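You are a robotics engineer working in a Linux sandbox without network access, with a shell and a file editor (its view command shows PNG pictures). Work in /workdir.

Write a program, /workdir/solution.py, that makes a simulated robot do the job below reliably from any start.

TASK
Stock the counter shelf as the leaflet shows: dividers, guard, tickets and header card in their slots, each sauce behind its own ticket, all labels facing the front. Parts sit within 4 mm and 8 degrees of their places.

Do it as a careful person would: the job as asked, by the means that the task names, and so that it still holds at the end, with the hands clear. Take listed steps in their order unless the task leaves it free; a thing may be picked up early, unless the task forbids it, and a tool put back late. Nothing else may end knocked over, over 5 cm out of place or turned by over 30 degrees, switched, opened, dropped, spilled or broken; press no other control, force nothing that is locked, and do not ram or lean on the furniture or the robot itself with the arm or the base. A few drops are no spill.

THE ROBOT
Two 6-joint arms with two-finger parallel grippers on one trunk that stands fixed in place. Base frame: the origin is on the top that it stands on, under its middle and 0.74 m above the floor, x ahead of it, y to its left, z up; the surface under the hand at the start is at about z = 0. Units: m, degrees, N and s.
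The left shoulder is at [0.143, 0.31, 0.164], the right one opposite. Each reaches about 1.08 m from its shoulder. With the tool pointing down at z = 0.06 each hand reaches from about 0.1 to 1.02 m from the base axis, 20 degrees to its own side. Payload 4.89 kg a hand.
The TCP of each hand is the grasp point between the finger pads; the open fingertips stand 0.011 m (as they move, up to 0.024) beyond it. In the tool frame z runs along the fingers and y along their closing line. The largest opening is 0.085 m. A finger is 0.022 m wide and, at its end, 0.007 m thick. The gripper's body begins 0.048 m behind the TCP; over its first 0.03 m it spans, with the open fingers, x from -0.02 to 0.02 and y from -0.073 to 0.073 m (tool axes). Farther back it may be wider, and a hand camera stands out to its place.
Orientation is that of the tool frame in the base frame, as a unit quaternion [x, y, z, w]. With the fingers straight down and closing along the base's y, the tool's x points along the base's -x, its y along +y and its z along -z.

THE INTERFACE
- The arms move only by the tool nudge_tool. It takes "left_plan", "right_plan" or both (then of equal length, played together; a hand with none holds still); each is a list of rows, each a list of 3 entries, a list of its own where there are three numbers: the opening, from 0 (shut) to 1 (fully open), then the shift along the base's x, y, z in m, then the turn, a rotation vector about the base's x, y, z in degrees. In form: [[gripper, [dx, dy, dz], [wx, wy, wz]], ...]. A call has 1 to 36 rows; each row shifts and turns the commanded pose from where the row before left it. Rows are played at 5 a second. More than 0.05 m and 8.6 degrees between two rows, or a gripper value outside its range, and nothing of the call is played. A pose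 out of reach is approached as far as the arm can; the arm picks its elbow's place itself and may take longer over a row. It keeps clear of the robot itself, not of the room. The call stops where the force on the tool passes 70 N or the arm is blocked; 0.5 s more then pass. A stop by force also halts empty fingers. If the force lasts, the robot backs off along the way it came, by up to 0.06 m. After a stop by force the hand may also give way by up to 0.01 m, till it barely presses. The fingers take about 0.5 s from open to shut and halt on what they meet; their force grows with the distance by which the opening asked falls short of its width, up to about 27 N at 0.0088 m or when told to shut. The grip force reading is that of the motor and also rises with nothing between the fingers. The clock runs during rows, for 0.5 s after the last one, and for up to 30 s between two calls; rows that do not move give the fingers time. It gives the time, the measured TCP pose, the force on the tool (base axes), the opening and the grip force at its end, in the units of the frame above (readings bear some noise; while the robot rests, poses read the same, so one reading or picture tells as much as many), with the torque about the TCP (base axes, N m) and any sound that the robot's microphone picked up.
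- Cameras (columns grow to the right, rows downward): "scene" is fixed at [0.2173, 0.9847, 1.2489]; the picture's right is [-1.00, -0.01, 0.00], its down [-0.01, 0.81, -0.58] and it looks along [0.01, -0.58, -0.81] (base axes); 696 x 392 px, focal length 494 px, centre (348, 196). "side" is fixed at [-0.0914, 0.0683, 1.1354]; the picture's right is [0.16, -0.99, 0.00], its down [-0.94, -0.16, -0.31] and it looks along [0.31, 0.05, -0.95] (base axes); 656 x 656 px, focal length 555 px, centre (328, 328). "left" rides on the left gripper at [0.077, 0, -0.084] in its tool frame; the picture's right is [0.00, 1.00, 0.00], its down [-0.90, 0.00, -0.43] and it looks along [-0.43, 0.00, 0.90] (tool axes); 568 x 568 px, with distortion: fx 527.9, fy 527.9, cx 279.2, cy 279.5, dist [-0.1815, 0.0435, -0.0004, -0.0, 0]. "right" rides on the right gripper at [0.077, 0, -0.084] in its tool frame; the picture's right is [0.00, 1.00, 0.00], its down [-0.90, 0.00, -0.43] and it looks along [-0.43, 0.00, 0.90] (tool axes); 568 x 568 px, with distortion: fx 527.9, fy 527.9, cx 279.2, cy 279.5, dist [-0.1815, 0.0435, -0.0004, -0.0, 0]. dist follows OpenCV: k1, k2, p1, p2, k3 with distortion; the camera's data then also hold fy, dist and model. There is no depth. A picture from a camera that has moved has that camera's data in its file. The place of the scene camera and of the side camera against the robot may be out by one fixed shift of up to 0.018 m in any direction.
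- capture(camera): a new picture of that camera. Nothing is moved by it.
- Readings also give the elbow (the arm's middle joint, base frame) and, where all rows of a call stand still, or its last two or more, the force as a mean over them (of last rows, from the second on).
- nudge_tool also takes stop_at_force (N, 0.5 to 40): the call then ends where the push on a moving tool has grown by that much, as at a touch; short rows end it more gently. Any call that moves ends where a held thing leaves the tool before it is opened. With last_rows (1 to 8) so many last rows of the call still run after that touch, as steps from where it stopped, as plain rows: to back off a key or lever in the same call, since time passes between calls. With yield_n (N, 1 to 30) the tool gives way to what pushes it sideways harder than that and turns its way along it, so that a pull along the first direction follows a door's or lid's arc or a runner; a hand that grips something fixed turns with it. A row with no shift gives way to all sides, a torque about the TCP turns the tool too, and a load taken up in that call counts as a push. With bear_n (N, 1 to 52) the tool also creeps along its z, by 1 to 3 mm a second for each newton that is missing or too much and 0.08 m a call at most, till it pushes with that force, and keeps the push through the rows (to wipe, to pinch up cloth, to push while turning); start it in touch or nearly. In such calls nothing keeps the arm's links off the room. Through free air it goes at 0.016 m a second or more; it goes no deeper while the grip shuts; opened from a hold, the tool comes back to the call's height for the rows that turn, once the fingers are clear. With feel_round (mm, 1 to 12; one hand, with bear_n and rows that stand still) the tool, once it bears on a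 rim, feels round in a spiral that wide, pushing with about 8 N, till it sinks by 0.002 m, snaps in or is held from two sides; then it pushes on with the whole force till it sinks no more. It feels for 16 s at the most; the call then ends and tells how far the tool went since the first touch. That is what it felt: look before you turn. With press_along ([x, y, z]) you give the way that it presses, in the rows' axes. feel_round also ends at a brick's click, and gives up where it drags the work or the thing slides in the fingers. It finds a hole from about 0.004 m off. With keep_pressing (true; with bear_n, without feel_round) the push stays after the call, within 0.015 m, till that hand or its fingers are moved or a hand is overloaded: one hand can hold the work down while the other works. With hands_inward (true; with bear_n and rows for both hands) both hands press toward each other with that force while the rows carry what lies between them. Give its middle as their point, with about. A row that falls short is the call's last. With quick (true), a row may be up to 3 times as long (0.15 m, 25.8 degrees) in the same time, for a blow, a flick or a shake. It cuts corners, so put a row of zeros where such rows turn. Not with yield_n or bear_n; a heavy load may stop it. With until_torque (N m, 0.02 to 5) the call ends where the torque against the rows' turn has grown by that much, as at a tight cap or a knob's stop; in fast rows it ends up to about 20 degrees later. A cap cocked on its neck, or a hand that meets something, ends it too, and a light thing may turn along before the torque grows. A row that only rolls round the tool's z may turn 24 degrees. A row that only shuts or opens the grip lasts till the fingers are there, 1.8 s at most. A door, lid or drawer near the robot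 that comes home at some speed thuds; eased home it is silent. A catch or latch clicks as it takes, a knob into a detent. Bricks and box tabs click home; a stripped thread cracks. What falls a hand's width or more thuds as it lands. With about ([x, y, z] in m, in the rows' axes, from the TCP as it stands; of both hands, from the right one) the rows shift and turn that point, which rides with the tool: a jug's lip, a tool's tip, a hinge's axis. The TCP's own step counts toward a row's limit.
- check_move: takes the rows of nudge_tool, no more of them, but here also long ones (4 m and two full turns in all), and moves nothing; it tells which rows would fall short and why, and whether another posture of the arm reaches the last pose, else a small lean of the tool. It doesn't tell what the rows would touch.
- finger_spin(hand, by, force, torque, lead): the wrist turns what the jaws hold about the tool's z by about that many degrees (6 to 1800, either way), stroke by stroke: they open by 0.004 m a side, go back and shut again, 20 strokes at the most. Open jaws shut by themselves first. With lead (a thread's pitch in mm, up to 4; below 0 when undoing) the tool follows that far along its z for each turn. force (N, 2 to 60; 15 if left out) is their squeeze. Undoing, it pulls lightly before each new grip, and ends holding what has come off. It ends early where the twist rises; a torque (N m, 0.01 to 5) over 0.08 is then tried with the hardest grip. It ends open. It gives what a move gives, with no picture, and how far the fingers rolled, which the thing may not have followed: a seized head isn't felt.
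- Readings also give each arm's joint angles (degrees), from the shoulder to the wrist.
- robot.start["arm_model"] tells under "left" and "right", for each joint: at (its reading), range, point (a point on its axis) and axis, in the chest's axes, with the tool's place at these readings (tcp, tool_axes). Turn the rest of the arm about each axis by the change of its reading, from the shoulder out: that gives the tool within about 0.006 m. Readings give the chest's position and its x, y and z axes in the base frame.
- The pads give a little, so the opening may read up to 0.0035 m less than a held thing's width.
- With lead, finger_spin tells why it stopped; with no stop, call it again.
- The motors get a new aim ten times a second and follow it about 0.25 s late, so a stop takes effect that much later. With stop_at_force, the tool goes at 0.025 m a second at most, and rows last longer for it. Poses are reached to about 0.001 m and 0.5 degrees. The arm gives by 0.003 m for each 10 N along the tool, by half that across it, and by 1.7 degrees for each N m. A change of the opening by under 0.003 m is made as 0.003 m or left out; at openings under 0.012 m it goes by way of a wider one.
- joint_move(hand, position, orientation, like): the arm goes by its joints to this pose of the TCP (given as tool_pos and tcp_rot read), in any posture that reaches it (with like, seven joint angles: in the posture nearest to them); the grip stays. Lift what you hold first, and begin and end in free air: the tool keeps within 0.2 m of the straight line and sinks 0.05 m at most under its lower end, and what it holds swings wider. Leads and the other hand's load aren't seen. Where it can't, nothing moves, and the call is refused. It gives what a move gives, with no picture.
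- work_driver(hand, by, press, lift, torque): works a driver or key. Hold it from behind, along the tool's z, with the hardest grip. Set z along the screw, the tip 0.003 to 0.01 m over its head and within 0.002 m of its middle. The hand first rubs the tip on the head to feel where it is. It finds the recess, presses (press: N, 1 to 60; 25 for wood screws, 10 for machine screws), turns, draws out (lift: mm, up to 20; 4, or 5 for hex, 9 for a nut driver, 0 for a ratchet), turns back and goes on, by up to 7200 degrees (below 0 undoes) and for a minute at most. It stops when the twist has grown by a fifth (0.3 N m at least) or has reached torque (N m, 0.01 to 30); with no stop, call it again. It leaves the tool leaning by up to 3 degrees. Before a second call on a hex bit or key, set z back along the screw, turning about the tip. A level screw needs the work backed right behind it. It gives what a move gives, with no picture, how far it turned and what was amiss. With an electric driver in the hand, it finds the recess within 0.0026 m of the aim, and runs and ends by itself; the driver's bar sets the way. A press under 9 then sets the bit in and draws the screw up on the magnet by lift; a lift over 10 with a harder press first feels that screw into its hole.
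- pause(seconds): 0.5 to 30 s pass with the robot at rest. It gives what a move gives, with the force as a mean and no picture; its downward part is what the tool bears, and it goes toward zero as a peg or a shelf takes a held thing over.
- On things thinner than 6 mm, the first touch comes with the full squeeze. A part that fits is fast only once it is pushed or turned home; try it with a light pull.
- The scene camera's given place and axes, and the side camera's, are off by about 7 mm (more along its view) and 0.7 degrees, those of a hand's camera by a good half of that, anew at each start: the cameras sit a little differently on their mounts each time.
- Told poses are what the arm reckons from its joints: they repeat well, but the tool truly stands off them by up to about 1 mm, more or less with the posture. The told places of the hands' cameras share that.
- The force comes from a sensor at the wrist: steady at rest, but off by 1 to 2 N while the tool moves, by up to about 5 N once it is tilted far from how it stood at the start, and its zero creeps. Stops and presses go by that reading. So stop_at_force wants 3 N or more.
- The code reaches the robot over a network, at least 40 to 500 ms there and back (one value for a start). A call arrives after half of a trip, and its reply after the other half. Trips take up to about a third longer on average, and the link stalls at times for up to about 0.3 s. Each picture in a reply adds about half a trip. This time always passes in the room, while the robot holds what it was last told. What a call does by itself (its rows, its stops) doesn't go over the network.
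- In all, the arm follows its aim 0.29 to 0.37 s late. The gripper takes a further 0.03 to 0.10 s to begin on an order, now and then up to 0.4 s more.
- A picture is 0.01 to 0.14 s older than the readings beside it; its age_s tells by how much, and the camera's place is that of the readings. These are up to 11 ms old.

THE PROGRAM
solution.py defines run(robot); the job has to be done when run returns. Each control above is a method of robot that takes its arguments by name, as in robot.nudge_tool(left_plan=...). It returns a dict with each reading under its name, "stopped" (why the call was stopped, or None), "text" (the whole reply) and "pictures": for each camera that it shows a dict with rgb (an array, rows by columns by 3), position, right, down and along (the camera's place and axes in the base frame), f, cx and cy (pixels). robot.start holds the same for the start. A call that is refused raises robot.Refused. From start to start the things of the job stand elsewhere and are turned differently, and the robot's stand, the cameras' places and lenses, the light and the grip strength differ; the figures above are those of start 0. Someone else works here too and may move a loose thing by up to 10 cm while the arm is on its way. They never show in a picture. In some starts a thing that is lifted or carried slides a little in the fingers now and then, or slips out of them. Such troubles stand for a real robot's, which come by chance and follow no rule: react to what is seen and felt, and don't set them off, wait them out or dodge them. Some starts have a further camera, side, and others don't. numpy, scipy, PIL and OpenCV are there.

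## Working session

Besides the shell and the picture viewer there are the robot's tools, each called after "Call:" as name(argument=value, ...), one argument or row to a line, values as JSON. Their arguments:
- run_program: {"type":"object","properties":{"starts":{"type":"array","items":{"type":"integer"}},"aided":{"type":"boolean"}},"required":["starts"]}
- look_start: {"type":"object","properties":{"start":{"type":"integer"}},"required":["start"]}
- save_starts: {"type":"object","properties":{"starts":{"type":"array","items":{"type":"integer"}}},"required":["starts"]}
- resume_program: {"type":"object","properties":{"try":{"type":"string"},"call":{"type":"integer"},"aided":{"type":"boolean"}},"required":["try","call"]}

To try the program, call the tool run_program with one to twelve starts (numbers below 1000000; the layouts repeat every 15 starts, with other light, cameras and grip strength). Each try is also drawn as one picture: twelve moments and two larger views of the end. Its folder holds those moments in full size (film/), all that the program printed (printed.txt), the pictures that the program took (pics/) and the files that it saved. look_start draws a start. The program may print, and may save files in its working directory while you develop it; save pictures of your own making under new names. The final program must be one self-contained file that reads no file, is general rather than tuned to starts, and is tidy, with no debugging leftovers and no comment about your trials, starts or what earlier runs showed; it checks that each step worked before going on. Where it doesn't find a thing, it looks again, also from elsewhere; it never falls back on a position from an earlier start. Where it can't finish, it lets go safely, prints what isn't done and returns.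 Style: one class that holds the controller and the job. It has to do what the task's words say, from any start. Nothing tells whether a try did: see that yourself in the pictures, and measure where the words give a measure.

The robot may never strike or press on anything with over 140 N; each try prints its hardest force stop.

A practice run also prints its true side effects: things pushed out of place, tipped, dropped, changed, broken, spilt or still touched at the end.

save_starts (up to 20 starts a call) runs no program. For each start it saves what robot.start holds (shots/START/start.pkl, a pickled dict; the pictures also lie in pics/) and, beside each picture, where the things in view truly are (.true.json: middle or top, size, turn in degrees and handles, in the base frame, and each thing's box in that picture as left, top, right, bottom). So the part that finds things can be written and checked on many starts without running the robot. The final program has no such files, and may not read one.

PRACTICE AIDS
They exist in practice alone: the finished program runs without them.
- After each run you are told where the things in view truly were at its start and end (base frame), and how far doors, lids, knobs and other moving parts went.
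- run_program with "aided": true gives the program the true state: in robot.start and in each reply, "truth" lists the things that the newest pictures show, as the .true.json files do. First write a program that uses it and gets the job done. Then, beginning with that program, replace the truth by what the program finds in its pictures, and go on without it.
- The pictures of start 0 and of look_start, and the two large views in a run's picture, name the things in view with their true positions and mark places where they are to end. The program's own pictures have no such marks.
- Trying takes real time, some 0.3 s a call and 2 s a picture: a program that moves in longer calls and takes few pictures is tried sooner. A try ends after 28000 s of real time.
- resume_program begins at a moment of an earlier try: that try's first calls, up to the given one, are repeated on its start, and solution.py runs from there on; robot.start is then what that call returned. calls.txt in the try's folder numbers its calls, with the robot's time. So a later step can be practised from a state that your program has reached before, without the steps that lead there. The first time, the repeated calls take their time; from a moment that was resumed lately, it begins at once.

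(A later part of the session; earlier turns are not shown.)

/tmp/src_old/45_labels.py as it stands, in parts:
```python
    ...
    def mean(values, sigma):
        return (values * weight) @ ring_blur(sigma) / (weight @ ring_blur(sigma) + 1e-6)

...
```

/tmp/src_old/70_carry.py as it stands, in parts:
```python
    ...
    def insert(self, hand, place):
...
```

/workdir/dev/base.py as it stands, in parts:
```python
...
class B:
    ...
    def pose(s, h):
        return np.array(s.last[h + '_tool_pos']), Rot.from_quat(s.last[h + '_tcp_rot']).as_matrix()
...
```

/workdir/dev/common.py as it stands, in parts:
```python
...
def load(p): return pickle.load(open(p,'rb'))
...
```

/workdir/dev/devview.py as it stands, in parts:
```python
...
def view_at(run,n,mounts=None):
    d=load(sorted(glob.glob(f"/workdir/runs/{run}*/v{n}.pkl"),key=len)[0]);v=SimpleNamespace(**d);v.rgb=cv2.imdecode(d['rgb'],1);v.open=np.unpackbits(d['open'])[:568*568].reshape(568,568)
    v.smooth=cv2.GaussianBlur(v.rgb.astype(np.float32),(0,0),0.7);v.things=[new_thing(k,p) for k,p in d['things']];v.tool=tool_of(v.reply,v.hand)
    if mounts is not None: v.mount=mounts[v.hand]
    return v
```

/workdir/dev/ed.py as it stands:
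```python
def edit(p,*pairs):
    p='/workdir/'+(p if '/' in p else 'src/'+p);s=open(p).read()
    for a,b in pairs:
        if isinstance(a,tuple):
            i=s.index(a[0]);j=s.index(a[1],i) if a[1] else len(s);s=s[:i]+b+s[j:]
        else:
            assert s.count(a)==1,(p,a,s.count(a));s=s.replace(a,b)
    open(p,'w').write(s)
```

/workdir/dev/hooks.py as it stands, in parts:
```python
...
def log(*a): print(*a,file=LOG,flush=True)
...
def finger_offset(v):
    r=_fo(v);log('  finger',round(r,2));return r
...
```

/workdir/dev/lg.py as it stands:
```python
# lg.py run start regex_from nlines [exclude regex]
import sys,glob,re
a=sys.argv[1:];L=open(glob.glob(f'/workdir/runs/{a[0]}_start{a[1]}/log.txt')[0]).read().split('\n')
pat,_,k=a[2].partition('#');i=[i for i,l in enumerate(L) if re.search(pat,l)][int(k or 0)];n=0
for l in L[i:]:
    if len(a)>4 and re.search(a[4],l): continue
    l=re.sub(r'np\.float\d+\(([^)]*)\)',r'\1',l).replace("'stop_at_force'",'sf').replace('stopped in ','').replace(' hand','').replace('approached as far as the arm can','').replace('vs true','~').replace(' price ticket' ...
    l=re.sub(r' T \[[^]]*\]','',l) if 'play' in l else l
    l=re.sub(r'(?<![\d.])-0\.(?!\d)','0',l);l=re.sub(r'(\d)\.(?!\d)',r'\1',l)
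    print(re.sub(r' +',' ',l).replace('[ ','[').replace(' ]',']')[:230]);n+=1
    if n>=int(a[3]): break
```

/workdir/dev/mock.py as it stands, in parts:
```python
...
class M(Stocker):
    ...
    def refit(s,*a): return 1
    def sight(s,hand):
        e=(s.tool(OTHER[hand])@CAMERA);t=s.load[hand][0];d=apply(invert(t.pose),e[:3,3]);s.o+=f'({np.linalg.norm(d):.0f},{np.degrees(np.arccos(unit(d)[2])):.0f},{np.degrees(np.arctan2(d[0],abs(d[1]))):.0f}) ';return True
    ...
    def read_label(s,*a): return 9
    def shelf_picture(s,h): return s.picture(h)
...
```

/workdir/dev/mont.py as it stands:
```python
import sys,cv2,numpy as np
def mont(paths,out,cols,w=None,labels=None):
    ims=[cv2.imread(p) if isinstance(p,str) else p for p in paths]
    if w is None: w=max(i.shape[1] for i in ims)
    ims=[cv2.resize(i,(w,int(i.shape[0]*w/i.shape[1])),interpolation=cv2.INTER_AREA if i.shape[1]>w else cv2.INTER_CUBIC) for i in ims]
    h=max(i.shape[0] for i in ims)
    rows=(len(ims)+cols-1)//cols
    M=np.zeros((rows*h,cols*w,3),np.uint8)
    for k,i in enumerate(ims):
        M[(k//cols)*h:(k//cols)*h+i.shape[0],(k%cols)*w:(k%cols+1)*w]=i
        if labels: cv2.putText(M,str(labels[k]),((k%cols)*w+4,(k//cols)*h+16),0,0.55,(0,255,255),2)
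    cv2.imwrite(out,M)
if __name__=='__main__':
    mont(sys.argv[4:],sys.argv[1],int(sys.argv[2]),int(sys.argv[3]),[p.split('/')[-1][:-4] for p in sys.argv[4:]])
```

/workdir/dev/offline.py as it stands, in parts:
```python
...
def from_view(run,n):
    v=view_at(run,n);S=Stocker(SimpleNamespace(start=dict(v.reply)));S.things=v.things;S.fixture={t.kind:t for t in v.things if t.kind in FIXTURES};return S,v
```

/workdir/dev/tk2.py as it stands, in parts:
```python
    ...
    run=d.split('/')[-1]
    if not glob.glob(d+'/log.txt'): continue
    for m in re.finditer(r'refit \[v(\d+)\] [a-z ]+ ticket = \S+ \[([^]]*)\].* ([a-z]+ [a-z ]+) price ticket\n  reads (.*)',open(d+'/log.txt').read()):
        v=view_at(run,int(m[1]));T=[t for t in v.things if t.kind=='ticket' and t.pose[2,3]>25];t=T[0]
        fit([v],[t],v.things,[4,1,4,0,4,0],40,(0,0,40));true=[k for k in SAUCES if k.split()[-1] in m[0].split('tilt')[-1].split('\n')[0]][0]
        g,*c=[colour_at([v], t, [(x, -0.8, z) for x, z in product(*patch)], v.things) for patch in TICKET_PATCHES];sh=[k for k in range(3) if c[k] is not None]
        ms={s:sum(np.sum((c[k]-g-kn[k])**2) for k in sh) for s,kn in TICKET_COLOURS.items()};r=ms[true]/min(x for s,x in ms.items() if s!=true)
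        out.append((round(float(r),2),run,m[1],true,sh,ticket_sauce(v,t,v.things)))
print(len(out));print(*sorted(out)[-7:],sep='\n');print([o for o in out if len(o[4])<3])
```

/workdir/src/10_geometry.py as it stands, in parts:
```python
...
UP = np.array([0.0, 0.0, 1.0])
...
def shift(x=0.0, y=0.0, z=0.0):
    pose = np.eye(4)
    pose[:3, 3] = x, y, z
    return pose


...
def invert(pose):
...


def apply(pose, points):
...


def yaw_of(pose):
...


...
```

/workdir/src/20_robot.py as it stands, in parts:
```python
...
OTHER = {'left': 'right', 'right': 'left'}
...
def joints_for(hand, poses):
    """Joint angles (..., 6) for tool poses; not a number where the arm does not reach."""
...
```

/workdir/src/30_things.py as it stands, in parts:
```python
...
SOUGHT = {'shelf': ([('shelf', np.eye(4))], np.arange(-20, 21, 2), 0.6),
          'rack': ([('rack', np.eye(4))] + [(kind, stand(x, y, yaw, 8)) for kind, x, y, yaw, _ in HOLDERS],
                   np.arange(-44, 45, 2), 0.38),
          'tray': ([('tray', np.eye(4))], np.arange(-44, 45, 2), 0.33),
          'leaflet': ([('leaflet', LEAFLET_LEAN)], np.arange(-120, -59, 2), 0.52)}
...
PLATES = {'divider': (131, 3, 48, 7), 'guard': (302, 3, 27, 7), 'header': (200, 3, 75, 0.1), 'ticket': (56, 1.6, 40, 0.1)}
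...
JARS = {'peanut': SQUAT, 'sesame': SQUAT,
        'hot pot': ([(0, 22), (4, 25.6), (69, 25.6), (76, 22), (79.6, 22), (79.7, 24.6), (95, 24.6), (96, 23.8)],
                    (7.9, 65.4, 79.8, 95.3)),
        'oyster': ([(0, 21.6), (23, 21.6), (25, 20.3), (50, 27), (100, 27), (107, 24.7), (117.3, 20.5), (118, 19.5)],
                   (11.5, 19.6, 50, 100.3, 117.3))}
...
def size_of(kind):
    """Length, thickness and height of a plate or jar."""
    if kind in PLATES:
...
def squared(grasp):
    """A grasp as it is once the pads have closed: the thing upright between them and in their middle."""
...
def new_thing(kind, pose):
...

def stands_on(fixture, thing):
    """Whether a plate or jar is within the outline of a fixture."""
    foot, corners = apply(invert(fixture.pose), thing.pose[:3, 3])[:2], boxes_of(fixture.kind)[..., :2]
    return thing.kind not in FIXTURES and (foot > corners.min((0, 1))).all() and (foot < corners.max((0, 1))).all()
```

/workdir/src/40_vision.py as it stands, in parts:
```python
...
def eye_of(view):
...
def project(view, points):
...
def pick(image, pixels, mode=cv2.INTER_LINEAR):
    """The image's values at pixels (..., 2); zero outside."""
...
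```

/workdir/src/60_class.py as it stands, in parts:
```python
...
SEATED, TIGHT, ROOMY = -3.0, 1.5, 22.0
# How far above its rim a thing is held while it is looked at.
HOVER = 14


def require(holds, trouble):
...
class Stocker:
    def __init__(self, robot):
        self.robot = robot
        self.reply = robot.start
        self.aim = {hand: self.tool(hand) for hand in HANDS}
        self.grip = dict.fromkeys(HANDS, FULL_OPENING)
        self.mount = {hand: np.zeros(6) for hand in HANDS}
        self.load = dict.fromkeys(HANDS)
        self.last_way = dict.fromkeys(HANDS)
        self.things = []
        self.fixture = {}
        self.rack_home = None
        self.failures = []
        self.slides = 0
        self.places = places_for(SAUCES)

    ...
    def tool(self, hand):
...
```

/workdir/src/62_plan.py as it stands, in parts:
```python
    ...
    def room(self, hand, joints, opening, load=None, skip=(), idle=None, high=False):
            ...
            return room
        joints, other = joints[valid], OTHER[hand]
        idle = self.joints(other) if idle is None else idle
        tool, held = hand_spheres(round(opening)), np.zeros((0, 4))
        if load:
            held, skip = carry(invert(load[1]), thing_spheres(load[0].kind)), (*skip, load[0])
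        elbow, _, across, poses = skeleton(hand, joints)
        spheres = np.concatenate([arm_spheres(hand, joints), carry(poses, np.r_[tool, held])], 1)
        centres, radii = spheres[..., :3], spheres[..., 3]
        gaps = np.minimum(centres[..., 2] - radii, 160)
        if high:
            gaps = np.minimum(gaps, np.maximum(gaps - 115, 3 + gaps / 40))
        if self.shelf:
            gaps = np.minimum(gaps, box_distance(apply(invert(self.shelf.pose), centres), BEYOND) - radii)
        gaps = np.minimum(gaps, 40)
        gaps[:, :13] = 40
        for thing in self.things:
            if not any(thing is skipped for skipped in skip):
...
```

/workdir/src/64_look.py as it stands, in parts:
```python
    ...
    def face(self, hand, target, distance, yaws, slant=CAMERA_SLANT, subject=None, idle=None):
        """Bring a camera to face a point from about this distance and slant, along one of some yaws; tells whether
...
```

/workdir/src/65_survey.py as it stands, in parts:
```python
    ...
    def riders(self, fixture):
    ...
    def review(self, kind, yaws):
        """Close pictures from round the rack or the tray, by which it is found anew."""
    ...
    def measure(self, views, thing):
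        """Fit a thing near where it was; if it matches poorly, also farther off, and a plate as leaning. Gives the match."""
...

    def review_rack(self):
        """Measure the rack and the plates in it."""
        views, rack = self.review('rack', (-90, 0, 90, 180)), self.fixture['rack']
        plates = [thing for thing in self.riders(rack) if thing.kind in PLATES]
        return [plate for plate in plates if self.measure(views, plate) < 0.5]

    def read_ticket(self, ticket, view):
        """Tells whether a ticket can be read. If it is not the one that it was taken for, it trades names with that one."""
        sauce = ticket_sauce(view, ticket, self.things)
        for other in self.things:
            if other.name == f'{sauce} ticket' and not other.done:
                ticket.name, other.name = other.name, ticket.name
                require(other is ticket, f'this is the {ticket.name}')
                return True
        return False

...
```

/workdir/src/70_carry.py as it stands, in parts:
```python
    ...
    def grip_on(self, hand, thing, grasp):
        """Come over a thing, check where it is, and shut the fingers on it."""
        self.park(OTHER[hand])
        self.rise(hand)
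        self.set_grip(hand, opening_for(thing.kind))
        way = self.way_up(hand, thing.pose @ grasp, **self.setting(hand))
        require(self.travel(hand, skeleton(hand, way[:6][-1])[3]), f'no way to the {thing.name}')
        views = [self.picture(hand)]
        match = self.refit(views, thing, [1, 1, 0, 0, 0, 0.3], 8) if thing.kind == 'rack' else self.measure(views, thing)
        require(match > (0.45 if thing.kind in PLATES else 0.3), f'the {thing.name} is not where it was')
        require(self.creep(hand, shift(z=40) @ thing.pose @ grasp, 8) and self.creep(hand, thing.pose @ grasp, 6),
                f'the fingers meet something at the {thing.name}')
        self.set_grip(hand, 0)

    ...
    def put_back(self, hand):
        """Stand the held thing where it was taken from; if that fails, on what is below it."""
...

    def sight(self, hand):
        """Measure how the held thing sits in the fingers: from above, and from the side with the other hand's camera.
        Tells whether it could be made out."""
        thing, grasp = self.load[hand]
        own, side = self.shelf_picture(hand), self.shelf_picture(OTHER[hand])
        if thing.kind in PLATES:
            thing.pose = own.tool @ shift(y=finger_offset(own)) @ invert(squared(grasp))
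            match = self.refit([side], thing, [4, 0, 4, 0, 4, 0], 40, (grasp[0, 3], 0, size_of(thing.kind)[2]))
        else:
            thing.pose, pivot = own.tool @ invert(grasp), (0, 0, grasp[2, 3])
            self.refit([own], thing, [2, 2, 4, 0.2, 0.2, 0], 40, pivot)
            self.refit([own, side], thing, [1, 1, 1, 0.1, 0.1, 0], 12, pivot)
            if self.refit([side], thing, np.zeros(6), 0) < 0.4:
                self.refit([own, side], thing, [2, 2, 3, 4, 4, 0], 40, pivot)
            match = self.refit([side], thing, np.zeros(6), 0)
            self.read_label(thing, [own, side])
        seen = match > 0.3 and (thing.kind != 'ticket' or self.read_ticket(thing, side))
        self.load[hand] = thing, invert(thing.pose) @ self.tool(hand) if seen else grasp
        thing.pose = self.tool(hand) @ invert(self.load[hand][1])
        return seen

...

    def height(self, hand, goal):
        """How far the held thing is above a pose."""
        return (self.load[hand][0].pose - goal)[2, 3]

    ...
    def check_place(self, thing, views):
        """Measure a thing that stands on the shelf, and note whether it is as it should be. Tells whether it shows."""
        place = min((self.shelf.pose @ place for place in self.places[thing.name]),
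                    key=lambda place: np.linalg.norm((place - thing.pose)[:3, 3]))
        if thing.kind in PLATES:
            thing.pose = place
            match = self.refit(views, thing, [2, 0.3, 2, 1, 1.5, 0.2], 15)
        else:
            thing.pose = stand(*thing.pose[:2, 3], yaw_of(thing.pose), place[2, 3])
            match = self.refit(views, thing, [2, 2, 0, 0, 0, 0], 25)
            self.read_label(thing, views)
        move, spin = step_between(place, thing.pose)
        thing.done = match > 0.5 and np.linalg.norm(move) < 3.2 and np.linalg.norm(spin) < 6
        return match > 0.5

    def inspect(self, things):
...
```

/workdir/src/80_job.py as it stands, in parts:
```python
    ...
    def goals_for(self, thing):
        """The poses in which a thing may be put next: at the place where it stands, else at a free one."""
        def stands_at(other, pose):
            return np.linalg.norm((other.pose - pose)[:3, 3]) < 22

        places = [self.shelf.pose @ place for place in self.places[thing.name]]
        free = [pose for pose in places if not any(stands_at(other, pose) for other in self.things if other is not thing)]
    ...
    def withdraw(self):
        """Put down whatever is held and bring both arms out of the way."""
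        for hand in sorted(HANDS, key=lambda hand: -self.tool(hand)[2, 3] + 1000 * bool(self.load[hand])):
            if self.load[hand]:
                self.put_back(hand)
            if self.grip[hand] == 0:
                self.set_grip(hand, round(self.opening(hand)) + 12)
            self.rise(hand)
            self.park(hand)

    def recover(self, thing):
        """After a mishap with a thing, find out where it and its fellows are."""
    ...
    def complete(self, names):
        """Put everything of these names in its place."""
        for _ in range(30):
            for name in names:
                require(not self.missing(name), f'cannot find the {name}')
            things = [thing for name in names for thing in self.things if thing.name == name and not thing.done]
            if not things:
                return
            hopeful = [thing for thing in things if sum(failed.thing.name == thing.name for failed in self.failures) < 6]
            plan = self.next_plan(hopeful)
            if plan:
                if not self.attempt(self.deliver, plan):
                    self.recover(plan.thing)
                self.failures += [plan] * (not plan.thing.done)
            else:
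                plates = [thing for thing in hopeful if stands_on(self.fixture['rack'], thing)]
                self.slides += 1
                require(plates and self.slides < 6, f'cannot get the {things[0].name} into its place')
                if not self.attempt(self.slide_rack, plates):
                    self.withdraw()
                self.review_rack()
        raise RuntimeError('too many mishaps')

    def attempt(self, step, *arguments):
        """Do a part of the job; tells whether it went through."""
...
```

View /tmp/m.png

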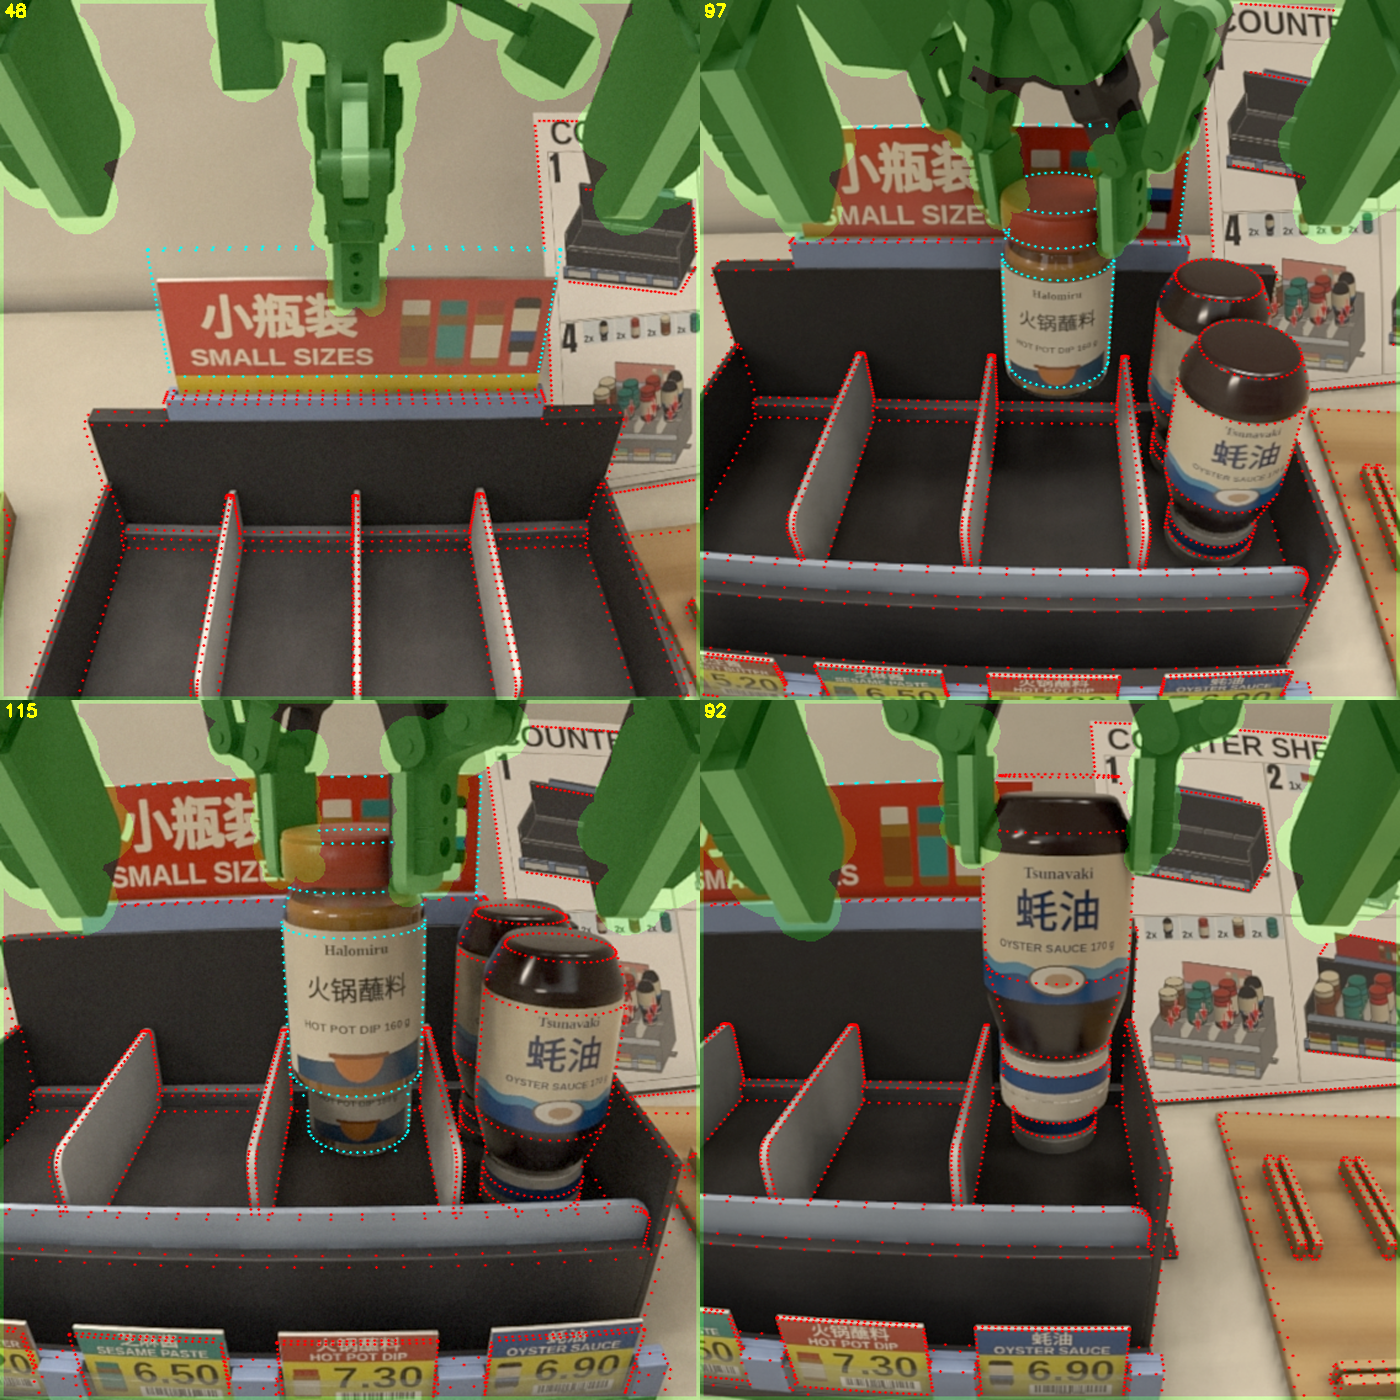

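```bash
cd /workdir && cat > /tmp/sl.py <<'EOF'
import re,glob,numpy as np,collections
tot=collections.Counter()
for f in sorted(glob.glob('runs/02[0-4]_*/log.txt')):
    L=open(f).read().split('\n');r=f.split('/')[1][1:].replace('_start',':');plan=None;out=[]
    for l in L:
        m=re.match(r'> deliver (.*) (left|right) tilt (\d+) at \[([^\]]*)\]',l)
        if m: plan=(m[1].split()[-1],int(m[3]),np.array(m[4].split(),float));tot[plan[0]]+=1
        if 'slipped' in l and l.startswith('!! deliver'): out.append('DROP '+plan[0])
        if l.startswith('< sight') and plan:
            g=np.array(re.search(r'grasp \[([^\]]*)\]',l)[1].split(),float);e=re.search(r'vs true \[([^\]]*)\].* tilt (\d+)/([\d.]+)',l)
            ez=np.array(e[1].split(),float) if e else np.zeros(3)
            dz=g[2]-plan[2][2]+(ez[2] if np.abs(ez[:2]).max()<20 else 0);t=float(e[3]) if e else 0
            if abs(dz)>3.2 or t>2.5 or abs(g[0]-plan[2][0])>4: out.append(f'{plan[0]} dz{dz:.0f} dx{g[0]-plan[2][0]:.0f} tilt{t:.0f}')
            plan=(plan[0],0,plan[2]) and None
    if out: print(r,out)
print(tot)
EOF
python3 /tmp/sl.py; python3 dev/lg.py 024 36 '> deliver header' 32 'refit|pic|face|push_home|finger' | cut -c1-150 | sed -n '6,22p'
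```

```text
20:0 ['ticket dz1 dx-4 tilt0']
20:12 ['DROP header', 'DROP guard', 'ticket dz6 dx-0 tilt1', 'pot dz8 dx-1 tilt0', 'peanut dz5 dx-2 tilt0']
20:14 ['divider dz4 dx0 tilt0', 'pot dz5 dx1 tilt0', 'pot dz4 dx1 tilt0']
20:5 ['divider dz7 dx1 tilt1', 'divider dz4 dx1 tilt0']
20:6 ['ticket dz1 dx-4 tilt0']
20:7 ['header dz4 dx-1 tilt1', 'guard dz4 dx-2 tilt2', 'ticket dz4 dx1 tilt1', 'sesame dz5 dx-2 tilt0', 'peanut dz8 dx-2 tilt0']
22:15 ['divider dz5 dx-0 tilt0', 'DROP divider', 'header dz4 dx1 tilt1', 'DROP guard', 'ticket dz7 dx-0 tilt1']
22:18 ['ticket dz7 dx-0 tilt1', 'oyster dz4 dx-2 tilt0']
22:23 ['DROP divider', 'DROP divider', 'divider dz14 dx0 tilt0', 'oyster dz13 dx2 tilt2', 'pot dz8 dx3 tilt0']
22:24 ['DROP header', 'ticket dz9 dx0 tilt0', 'sesame dz10 dx0 tilt0', 'peanut dz3 dx-0 tilt0']
22:27 ['divider dz6 dx-1 tilt0', 'header dz8 dx-0 tilt0', 'ticket dz3 dx1 tilt1', 'oyster dz5 dx1 tilt0', 'sesame dz8 dx2 tilt0']
22:29 ['ticket dz4 dx-2 tilt1', 'ticket dz3 dx-4 tilt1', 'sesame dz7 dx-1 tilt0']
23:17 ['divider dz8 dx-1 tilt0', 'header dz6 dx-1 tilt1', 'guard dz4 dx-0 tilt2', 'DROP guard', 'ticket dz4 dx2 tilt0']
23:22 ['divider dz3 dx-1 tilt0']
23:25 ['divider dz9 dx0 tilt1', 'divider dz5 dx0 tilt1', 'sesame dz4 dx-1 tilt0']
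24:30 ['divider dz15 dx1 tilt0', 'ticket dz5 dx0 tilt1', 'ticket dz6 dx1 tilt1', 'DROP oyster', 'DROP oyster', 'oyster dz9 dx-1 tilt0', 'pot dz4 dx-0 tilt0', 'DROP peanut']
24:31 ['divider dz8 dx-10 tilt3']
24:34 ['divider dz2 dx12 tilt1']
24:35 ['divider dz5 dx2 tilt1']
24:36 ['divider dz4 dx3 tilt0', 'header dz19 dx0 tilt0', 'ticket dz10 dx-1 tilt0', 'oyster dz8 dx1 tilt0', 'DROP sesame', 'DROP sesame']
Counter({'ticket': 130, 'divider': 113, 'pot': 70, 'peanut': 68, 'oyster': 57, 'sesame': 53, 'header': 39, 'guard': 39})
 play r n9 t595 [293.4 -420.6 75.9] err [0.7 0.1 0.5] [-0.35 -0.36 0.11] F [0.5 0.5 0.5] op 13.6 {sf: 6} 
 play r n1 t597 [293.4 -420.6 75.9] err [0.7 0.1 0.5] [-0.35 -0.36 0.11] F [0.4 0.7 0.3] op 2.8 
 play r n5 t600 [293.4 -420.6 95.9] err [0.5 0.1 0.4] [-0.35 -0.25 0.11] F [0.3 0.7 -0.4] op 2.8 {sf: 15} 
 play r n52 t614 [409.6 -31 248.2] err [0.9 0 0.2] [0.19 0 0.06] F [0.5 1.7 0.3] op 2.8 
 play l n1 t616 [-99 290 687.8] err [0.3 0.2 -0.1] [-0.09 -0.07 0.02] F [-0.3 -0.6 -0.6] op 85.2 
 play l n39 t627 [232.2 -29.9 361.3] err [-0.1 0.4 -0.2] [0.09 -0.2 -0.28] F [-2.9 0.7 0] op 85.2 
< sight right = True [408.9 -30.8 179.5 -90.2] ~ [-2 0.3 17] yaw -0.2 tilt 0/0.2 grasp [0.5 1.5 69 -0.1 -0.1 -179.9]
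> seat_plate right [409.6 -30.3 150.3 -90.1] t 627.0 call 238
 play r n1 t630 [411.1 -30.8 247.3] err [0.9 0 0.4] [0.11 0.45 -0.17] F [-0.1 0.7 -0.3] op 2.8 {sf: 4} 
 play r n1 t632 [410.2 -30.8 244.3] err [0.6 0.5 0.9] [-0.02 0.49 -0.35] F [0.1 0.7 0.2] op 2.8 {sf: 4} 
 play r n1 t634 [410.4 -31.3 242.3] err [0.8 0.1 0.7] [0 0.53 -0.04] F [0 1.1 -0.3] op 2.8 {sf: 4} 
 play r n1 t636 [410.3 -30.9 240.3] err [0.7 -0.2 0.5] [-0.13 0.25 0.11] F [0.1 0.8 -0.2] op 2.8 {sf: 4} 
 play r n1 t637 [410.4 -30.6 238.3] err [0.6 -0.5 0.7] [-0.1 0.46 -0.06] F [0.8 0.8 0.1] op 2.8 {sf: 4} 
 play r n18 t639 [410.4 -30.6 212.5] err [0.8 -0.6 24.1] [-0.34 0.37 -0.06] F [0.6 1 0.9] op 2.8 {sf: 3} row 5 (right): touch 
 play r n16 t641 [411.2 -31.2 213.3] err [0.1 0.1 23.1] [0 0 0] F [0.7 0.8 1.3] op 2.8 {sf: 3} row 3 (right): touch 
 play r n1 t658 [411.3 -31.1 236.4] err [-1.4 -0.1 -0.3] [1.13 -0.49 0.49] F [1.7 1.2 4.6] op 3.2 {'bear_n': 6, 'feel_round': 3, 'press_along': [0, 0,
 play r n16 t660 [409.9 -31.2 213.3] err [0.3 0 22.8] [0 0.16 0] F [0.3 0.7 0.4] op 3.2 {sf: 3} row 2 (right): touch 
```

```bash
cd /workdir && for d in runs/02[34]_*; do echo $d $(stat -c %y $d/log.txt | cut -c12-19) $(stat -c %y $d/film.png | cut -c12-19); done; ls runs/024_start30 | grep -v pkl; du -sh runs; df -h /workdir | tail -1; cat dev/common.py dev/grips.py | head -50
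```

```text
runs/023_start16 20:44:51 00:00:00
runs/023_start17 20:16:51 00:00:00
runs/023_start22 20:49:20 00:00:00
runs/023_start25 20:50:14 00:00:00
runs/024_start30 21:56:35 00:00:00
runs/024_start31 21:10:10 00:00:00
runs/024_start33 21:40:10 00:00:00
runs/024_start34 21:12:35 00:00:00
runs/024_start35 21:46:03 00:00:00
runs/024_start36 22:08:32 00:00:00
calls.txt
film
film.png
log.txt
pics
printed.txt
solution.py
5.5G	runs
/dev/vda        252G  7.2G   74G   9% /
import sys,glob,pickle,time;sys.path.insert(0,'/workdir/dev')
from mont import mont
def src(*pats): return '\n\n'.join(open(f).read() for f in sorted(sum((glob.glob('/workdir/src/'+p) for p in pats),[])))
def load(p): return pickle.load(open(p,'rb'))
def survey_dir(s): return [d for r in('009','010','011') for d in glob.glob(f'/workdir/runs/{r}_start{s}')][0]
def setup(g,*pats):
    exec(src(*pats),g); g['np'].set_printoptions(precision=2,suppress=True,linewidth=170)
    exec(open('/workdir/dev/devview.py').read(),g)
import sys,re;sys.path.insert(0,'/workdir/dev')
from common import *
setup(globals(),'[0-4]*.py')
def cases():
  for d in sorted(glob.glob('/workdir/runs/019_start[03]')+glob.glob('/workdir/runs/020_*')):
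    run=d.split('/')[-1];L=open(d+'/log.txt').read()
    for m in re.finditer(r'refit \[v(\d+)\] rack = ([\d.]+).*\n< refit \[v\d+\] ([a-z ]+) = ([\d.]+) \[ *(\S+) +(\S+)',L):
        v=view_at(run+'/../'+run,int(m[1]));k=m[3].split()[-1];c=np.array([float(m[5]),float(m[6])])
        t=min((t for t in v.things if t.kind==k),key=lambda t:np.linalg.norm(t.pose[:2,3]-c))
        yield run,int(m[1]),v,t,float(m[2]),float(m[4]),c
def err(v,t,pose=None):
    pose=t.pose if pose is None else pose
    c=apply(pose,[0,0,size_of(t.kind)[2]/2]);L=[x for x in v.truth if t.kind in x['name']]
    if not L: return np.zeros(3)
    x=min(L,key=lambda x:np.linalg.norm(1000*np.array(x['centre'])-c));return (c-1000*np.array(x['centre']))@pose[:3,:3]
if __name__=='__main__':
  last=None
  for run,n,v,t,mr,mt,c in cases():
    p0=t.pose;old=p0.copy();old[:2,3]=c
    fit([v],[t],v.things,[1.5,1.5,.3,2,0,1],12);(cnt,m),=fit([v],[t],v.things,np.zeros(6),0)
    if run!=last: print('\n'+run,end=': ');last=run
    print(f'{t.kind[0]}{v.hand[0]} {err(v,t,p0)[1]:.1f}|{err(v,t,old)[1]:.1f}({mt:.1f})|{err(v,t)[1]:.1f}({m:.1f})',end='  ')
```

```bash
cd /workdir/dev && cat > /tmp/e.py <<'EOF'
import sys;sys.path.insert(0,'/workdir/dev')
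from ed import edit
edit('60_class.py',
("""# How far above its rim a thing is held while it is looked at.
HOVER = 14
""","""# How far above its rim a thing is held while it is looked at, and how far it is taken to slide down in the fingers.
HOVER, SLIDE = 25, 11
"""),
("self.slides = 0","self.stalls = 0"))
edit('62_plan.py',
("""        counts as little room to be lower than the tallest loose thing.\"\"\"""",
"""        counts as little room to be lower than the tallest loose thing, and the load hangs lower.\"\"\""""),
("""        centres, radii = spheres[..., :3], spheres[..., 3]
""","""        spheres[:, 33 + len(tool):, 2] -= SLIDE * high
        centres, radii = spheres[..., :3], spheres[..., 3]
"""))
edit('70_carry.py',
("""        require(match > (0.45 if thing.kind in PLATES else 0.3), f'the {thing.name} is not where it was')
""","""        # A middling match may be that of a neighbour; it only counts once the rack has been looked at again.
        least = 0.3 if thing.kind not in PLATES else 0.45 if any(failed.thing is thing for failed in self.failures) else 0.65
        require(match > least, f'the {thing.name} is not where it was')
"""),
(("    def sight(self, hand):","    def height(self, hand, goal):"),
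'''    def fit_held(self, thing, pose, grasp, own, side):
        """Fit a held thing, from a guess of its pose, to the views of its own hand and of the other. Gives the match."""
        thing.pose = pose
        if thing.kind in PLATES:
            return self.refit([side], thing, [4, 0, 4, 0, 4, 0], 40, (grasp[0, 3], 0, size_of(thing.kind)[2]))
        pivot = 0, 0, grasp[2, 3]
        self.refit([own], thing, [2, 2, 4, 0.2, 0.2, 0], 40, pivot)
        self.refit([own, side], thing, [1, 1, 1, 0.1, 0.1, 0], 12, pivot)
        if self.refit([side], thing, np.zeros(6), 0) < 0.4:
            self.refit([own, side], thing, [2, 2, 3, 4, 4, 0], 40, pivot)
        return np.mean([self.refit([view], thing, np.zeros(6), 0) for view in (own, side)])

    def sight(self, hand, least):
        """Measure how the held thing sits in the fingers: from above, and from the side with the other hand's camera.
        Tells whether it matches at least so well."""
        thing, grasp = self.load[hand]
        own, side = self.shelf_picture(hand), self.shelf_picture(OTHER[hand])
        guess = own.tool @ (shift(y=finger_offset(own)) @ invert(squared(grasp)) if thing.kind in PLATES else invert(grasp))
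        fits = [(self.fit_held(thing, shift(z=-slide) @ guess, grasp, own, side) - slide / 300, thing.pose)
                for slide in (0, SLIDE)]
        match, thing.pose = max(fits, key=lambda one: one[0])
        if thing.kind in JARS:
            self.read_label(thing, [own, side])
        seen = match > least and (thing.kind != 'ticket' or self.read_ticket(thing, side))
        self.load[hand] = thing, invert(thing.pose) @ self.tool(hand) if seen else grasp
        thing.pose = self.tool(hand) @ invert(self.load[hand][1])
        return seen

    def watch(self, hand, goal):
        """Bring the other hand to where it makes out the held thing."""
        thing, grasp = self.load[hand]
        faces = yaw_of(goal) + np.array([90, -90] if thing.kind in ('divider', 'guard', 'header') else [90])
        distance = 230 + 0.6 * size_of(thing.kind)[0]
        # The guard shows past the header card only from high up.
        slant = 38 if thing.kind == 'guard' else 55
        for farther, aside, lower, least in ((0, 0, 0, 0.57), (60, 25, -10, 0.57), (60, -25, 5, 0.45), (0, 0, -15, 0.3)):
            if self.face(OTHER[hand], thing.pose[:3, 3] + 15 * UP, distance + farther, faces + aside, slant + lower,
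                         thing, joints_for(hand, goal @ grasp)) and self.sight(hand, least):
                return
        raise RuntimeError(f'cannot make out the {thing.name}')

'''),
("""        thing.done = match > 0.5 and np.linalg.norm(move) < 3.2 and np.linalg.norm(spin) < 6
        return match > 0.5
""","""        shows = match > (0.55 if thing.kind in PLATES else 0.45)
        thing.done = shows and np.linalg.norm(move) < 3.2 and np.linalg.norm(spin) < 6
        return shows
"""))
edit('65_survey.py',
(('''        """Measure the rack and the plates in it."""''',"    def read_ticket"),
'''        """Measure the rack and the plates in it; one that is not in its holder is sought in the others. Gives the lost ones."""
        views, rack = self.review('rack', (-90, 0, 90, 180)), self.fixture['rack']
        holders = [(kind, rack.pose @ pose) for kind, pose in SOUGHT['rack'][0][1:]]
        lost = [plate for plate in self.riders(rack) if plate.kind in PLATES and self.measure(views, plate) < 0.5]
        for plate, (kind, holder) in product(list(lost), holders):
            if kind == plate.kind and not any(stands_at(other, holder) for other in self.riders(rack)):
                other = new_thing(kind, holder)
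                if any(plate is one for one in lost) and self.measure(views, other) > 0.6:
                    plate.pose, lost = other.pose, [one for one in lost if one is not plate]
        return lost

'''))
edit('30_things.py',
("def stands_on(fixture, thing):",'''def stands_at(thing, pose):
    return np.linalg.norm((thing.pose - pose)[:3, 3]) < 22


def stands_on(fixture, thing):'''))
edit('80_job.py',
("""        def stands_at(other, pose):
            return np.linalg.norm((other.pose - pose)[:3, 3]) < 22

""",""),
("""                self.put_back(hand)
""","""                self.attempt(self.put_back, hand)
                self.load[hand] = None
"""),
(("""            else:
                plates = [thing for thing in hopeful""","        raise RuntimeError('too many mishaps')"),
"""                continue
            self.stalls += 1
            require(hopeful and self.stalls < 7, f'cannot get the {things[0].name} into its place')
            plates = [thing for thing in hopeful if thing.kind in PLATES and stands_on(self.fixture['rack'], thing)]
            if plates and self.attempt(self.slide_rack, plates):
                self.review_rack()
            else:
                self.recover(hopeful[0])
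"""))
EOF
python3 /tmp/e.py && sed -i 's/def sight(s,hand):/def sight(s,hand,least):/' mock.py && sed -i 's/spy(.sight.,False,lambda S,h:/spy("sight",False,lambda S,h,least:/' hooks.py && sed -n '/def recover/,/def attempt/p' ../src/80_job.py && (python3 mock.py 0 1 2 3 4 5 6 7 > /tmp/m1.txt & python3 mock.py 8 9 10 11 12 13 14 > /tmp/m2.txt; wait; cat /tmp/m1.txt /tmp/m2.txt | sed -E 's/\([-0-9,]*\)//g; s/I\[\[.*\]\]//')
```

```text
    def recover(self, thing):
        """After a mishap with a thing, find out where it and its fellows are."""
        self.withdraw()
        if stands_on(self.shelf, thing) and self.inspect([thing]):
            return
        thing.pose = thing.pose if thing.source is None else thing.source
        if thing.kind in JARS:
            self.review_tray()
        else:
            lost = self.review_rack()
            require(not lost, f'cannot find the {thing.name}')

    def complete(self, names):
        """Put everything of these names in its place."""
        for _ in range(30):
            for name in names:
                require(not self.missing(name), f'cannot find the {name}')
            things = [thing for name in names for thing in self.things if thing.name == name and not thing.done]
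            if not things:
                return
            hopeful = [thing for thing in things if sum(failed.thing.name == thing.name for failed in self.failures) < 6]
            plan = self.next_plan(hopeful)
            if plan:
                if not self.attempt(self.deliver, plan):
                    self.recover(plan.thing)
                self.failures += [plan] * (not plan.thing.done)
                continue
            self.stalls += 1
            require(hopeful and self.stalls < 7, f'cannot get the {things[0].name} into its place')
            plates = [thing for thing in hopeful if thing.kind in PLATES and stands_on(self.fixture['rack'], thing)]
            if plates and self.attempt(self.slide_rack, plates):
                self.review_rack()
            else:
                self.recover(hopeful[0])
        raise RuntimeError('too many mishaps')

    def attempt(self, step, *arguments):
0: 55 L1 R4 div:r0 div:r0 div:r0 hea:l0 gua:l0 pea:r9 ses:l0 hot:r0 oys:r0 tray4 oys:l0 oys:l0 hot:r10 hot:l0 ses:l0 ses:l0 pea:l0 pea:l0  15 s cpu 1070 s
1: 55 L1 R4 div:r0 div:r0 div:r0 hea:r0 gua:r0 pea:l9 ses:l0 hot:l0 oys:r9 tray4 oys:l0 oys:l0 hot:l10 hot:l0 ses:l0 ses:l0 pea:l0 pea:l0  15 s cpu 1008 s
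2: 55 L1 R4 div:r0 div:r0 div:r0 hea:l0 gua:l0 pea:r9 ses:l0 hot:r0 oys:r0 tray4 oys:l0 oys:l0 hot:r10 hot:l0 ses:l0 ses:l0 pea:l0 pea:l0  15 s cpu 1081 s
3: 55 L1 R4 div:r0 div:r0 div:r0 hea:r0 gua:r0 pea:r0 ses:r0 hot:r0 oys:r0 tray4 oys:l0 oys:l0 hot:l10 hot:l0 ses:l0 ses:l0 pea:l0 pea:l0  12 s cpu 974 s
4: 55 L1 R4 div:r0 div:r0 div:r0 hea:r0 gua:l0 pea:l0 ses:r0 hot:r0 oys:r0 tray4 oys:l0 oys:l0 hot:l10 hot:l0 ses:l0 ses:l0 pea:l0 pea:l0  15 s cpu 1005 s
5: 55 L1 R4 div:r0 div:r0 div:r0 hea:r0 gua:r0 ses:r9 oys:l0 SLIDE[17.4 10   0 ] pea:l0 hot:l9 tray4 oys:l0 oys:l0 hot:l10 hot:l0 ses:r0 ses:l0 pea:l0 pea:l0  15 s cpu 1095 s
6: 55 L1 R4 div:r0 div:r0 div:r0 hea:r0 gua:r0 ses:l0 hot:l0 oys:l0 SLIDE[-1.6 -0.1 -8 ] pea:l9 tray4 oys:l0 oys:l0 hot:l10 hot:l0 ses:r0 ses:l0 pea:l0 pea:l0  13 s cpu 1110 s
7: 55 L1 R4 div:r0 div:r0 div:r0 hea:r0 gua:r0 pea:l0 ses:l0 hot:l0 oys:r0 tray4 oys:l0 oys:l0 hot:l10 hot:l0 ses:r0 ses:l0 pea:l0 pea:r0  12 s cpu 1019 s
8: 55 L1 R4 div:r0 div:r0 div:r0 hea:r0 gua:r0 pea:l9 ses:l0 hot:l0 oys:r0 tray4 oys:l0 oys:l0 hot:l10 hot:l0 ses:r0 ses:l0 pea:r0 pea:l0  14 s cpu 1036 s
9: 55 L1 R4 div:r0 div:r0 div:r0 hea:r0 gua:r0 pea:l9 ses:l0 hot:l0 oys:r9 tray4 oys:l0 oys:l0 hot:l10 hot:l0 ses:r0 ses:l0 pea:l0 pea:l0  12 s cpu 1018 s
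10: 55 L1 R4 div:r0 div:r0 div:r0 hea:r0 gua:r0 pea:l9 ses:l0 hot:l0 oys:r9 tray4 oys:l0 oys:l0 hot:l10 hot:l0 ses:r0 ses:l0 pea:r0 pea:l10  11 s cpu 1020 s
11: 55 L1 R4 div:r0 div:r0 div:r0 hea:r0 gua:r0 pea:l0 ses:r0 hot:r0 oys:r0 tray4 oys:l0 oys:l0 hot:l10 hot:l0 ses:r0 ses:l0 pea:l0 pea:l0  13 s cpu 1010 s
12: 55 L1 R4 div:r0 div:r0 div:r0 hea:r0 gua:r0 pea:l0 ses:r9 hot:r9 oys:r0 tray4 oys:l0 oys:l0 hot:l10 hot:l0 ses:l0 ses:l0 pea:r0 pea:l0  11 s cpu 1034 s
13: 55 L1 R4 div:r0 div:r0 div:r0 hea:r0 gua:r0 ses:l9 oys:l0 SLIDE[28  0  0.] pea:l9 hot:l0 tray4 oys:l0 oys:l0 hot:l10 hot:l0 ses:l20 ses:l0 pea:r0 pea:l10  14 s cpu 1061 s
14: 55 L1 R4 div:r0 div:r0 div:r0 hea:r9 gua:l0 pea:l0 ses:r0 hot:l0 oys:r0 tray4 oys:l0 oys:l0 hot:l10 hot:l0 ses:l0 ses:l0 pea:l0 pea:l0  13 s cpu 1047 s
```

```bash
cd /workdir/dev && cat > /tmp/e.py <<'EOF'
import sys;sys.path.insert(0,'/workdir/dev')
from ed import edit
edit('65_survey.py',
(("    def review_rack(self):","    def read_ticket"),
'''    def find_plate(self, views, plate):
        """Measure a plate in its holder, or else in one that was taken to be empty. Tells whether it shows."""
        rack, known = self.fixture['rack'], plate.pose
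        holders = [rack.pose @ pose for kind, pose in SOUGHT['rack'][0][1:] if kind == plate.kind]
        for pose in [known] + [pose for pose in holders if not any(stands_at(other, pose) for other in self.riders(rack))]:
            plate.pose = pose
            if self.measure(views, plate) > 0.5:
                return True
        plate.pose = known
        return False

    def review_rack(self):
        """Measure the rack and the plates in it. Tells whether they all show."""
        views = self.review('rack', (-90, 0, 90, 180))
        return all([self.find_plate(views, plate) for plate in self.riders(self.fixture['rack']) if plate.kind in PLATES])

'''))
edit('80_job.py',
("""            lost = self.review_rack()
            require(not lost, f'cannot find the {thing.name}')
""","""            require(self.review_rack() or self.review_rack(), f'cannot find the {thing.name}')
"""))
EOF
python3 /tmp/e.py; cat > sights.py <<'EOF'
# replay the sightings of logged runs: sights.py run...
import sys,re;sys.path.insert(0,'/workdir/dev')
from offline import *
R=[]
for run in sys.argv[1:]:
    L=open(f'/workdir/runs/{run}/log.txt').read().split('\n');pics=[];o=''
    for l in L:
        if l.startswith('pic'): pics.append(int(l.split()[1]))
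        if l.startswith('< sight'):
            S,own=from_view(run,pics[-2]);side=view_at(run,pics[-1]);h=own.hand;k,g=own.load
            t=min((t for t in S.things if t.kind==k),key=lambda t:np.linalg.norm(t.pose-own.tool@invert(g)));S.load[h]=t,g
            S.picture=lambda hand:own if hand==h else side;S.read_ticket=lambda *a:True;S.read_label=lambda *a:9
            M=[];f=S.fit_held;S.fit_held=lambda *a:M.append(f(*a)) or M[-1]
            ok=S.sight(h,0.57);c=apply(t.pose,[0,0,size_of(k)[2]/2]);T=[x for x in side.truth if k in x['name'] and ('ticket' in x['name'])==(k=='ticket')]
            e=min((c-1000*np.array(x['centre']) for x in T),key=np.linalg.norm,default=np.zeros(3))
            old=np.array(re.search(r'\[([^\]]*)\]',l)[1].split(),float)[:3];d=np.linalg.norm(t.pose[:3,3]-old)
            if not ok or d>0.7 or (abs(e[2])>1.8 and np.linalg.norm(e)<30): o+=f' v{pics[-1]} {k} {np.round(M,2)} e{e.round(1)} d{d:.1f};'
    print(run,o,flush=True)
EOF
(python3 sights.py 024_start36 024_start30 022_start23 024_start34 022_start20 022_start27 > /tmp/s1 2>&1 & python3 sights.py 022_start24 022_start18 022_start15 023_start25 024_start35 022_start29 >/tmp/s2 2>&1; wait; cat /tmp/s1 /tmp/s2)
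```

```text
024_start36  v48 header [0.52 0.93] e[-2.   0.2  0.3] d16.7; v50 header [0.82 0.82] e[-0.8  0.2  2.1] d0.0; v97 hot pot [0.52 0.58] e[ 0.8 -0.2  1. ] d3.5; v130 sesame [0.58 0.69] e[-0.6  0.4 -1.2] d1.2;
024_start30 
022_start23  v91 oyster [0.48 0.65] e[-57.7   3.9  42.6] d8.1; v98 hot pot [0.57 0.64] e[-0.   1.7  2.3] d1.2;
024_start34  v31 divider [0.51 0.39] e[68.4 -0.2  0.1] d12.3;
022_start20  v84 oyster [0.62 0.68] e[-57.6   1.2  62.8] d1.2; v109 peanut [0.54 0.63] e[-0.8  0.1  0.6] d1.0;
022_start27 
022_start24  v44 header [0.7  0.77] e[0.6 0.9 0.1] d1.5; v110 sesame [0.69 0.68] e[-1.3  0.7  1.8] d0.0;
022_start18  v39 header [0.68 0.55] e[-2.  -1.3  1.9] d0.0;
022_start15 
023_start25 
024_start35  v48 header [0.68 0.74] e[ 0.3 -0.7 -1.1] d1.0;
022_start29 
```

```bash
cd /workdir && grep -n -A12 '> read_leaflet' runs/024_start30/log.txt | grep pic; python3 - <<'EOF'
import sys;sys.path.insert(0,'/workdir/dev')
from offline import *
best=None
for run in ('024_start33','024_start35','024_start36','022_start18'):
  for n in range(0,21):
    v=view_at(run,n);L=[t for t in view_at(run,25).things if t.kind=='leaflet'][0]
    x,z=np.meshgrid(np.linspace(-210,210,1260),np.linspace(300,3,890));P=apply(L.pose,np.stack([x,0*x,z],-1));px=project(v,P)
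    ok=pick(v.open,px[::10,::10],cv2.INTER_NEAREST).mean();e=apply(invert(L.pose),eye_of(v)[:3,3]);s=ok**4*(-e[1])/np.linalg.norm(e-[0,0,150])**2
    if best is None or s>best[0]: best=s,run,n,cv2.remap(v.rgb,px.astype(np.float32),None,cv2.INTER_CUBIC)
print(best[:3]);cv2.imwrite('/tmp/m.png',best[3][...,::-1])
EOF
```

```text
86-pic 20 right t 154.7 call 72
92-pic 21 right t 159.4 call 75
95-pic 22 right t 162.3 call 78
(np.float64(0.0013020119564377312), '024_start36', 9)
```

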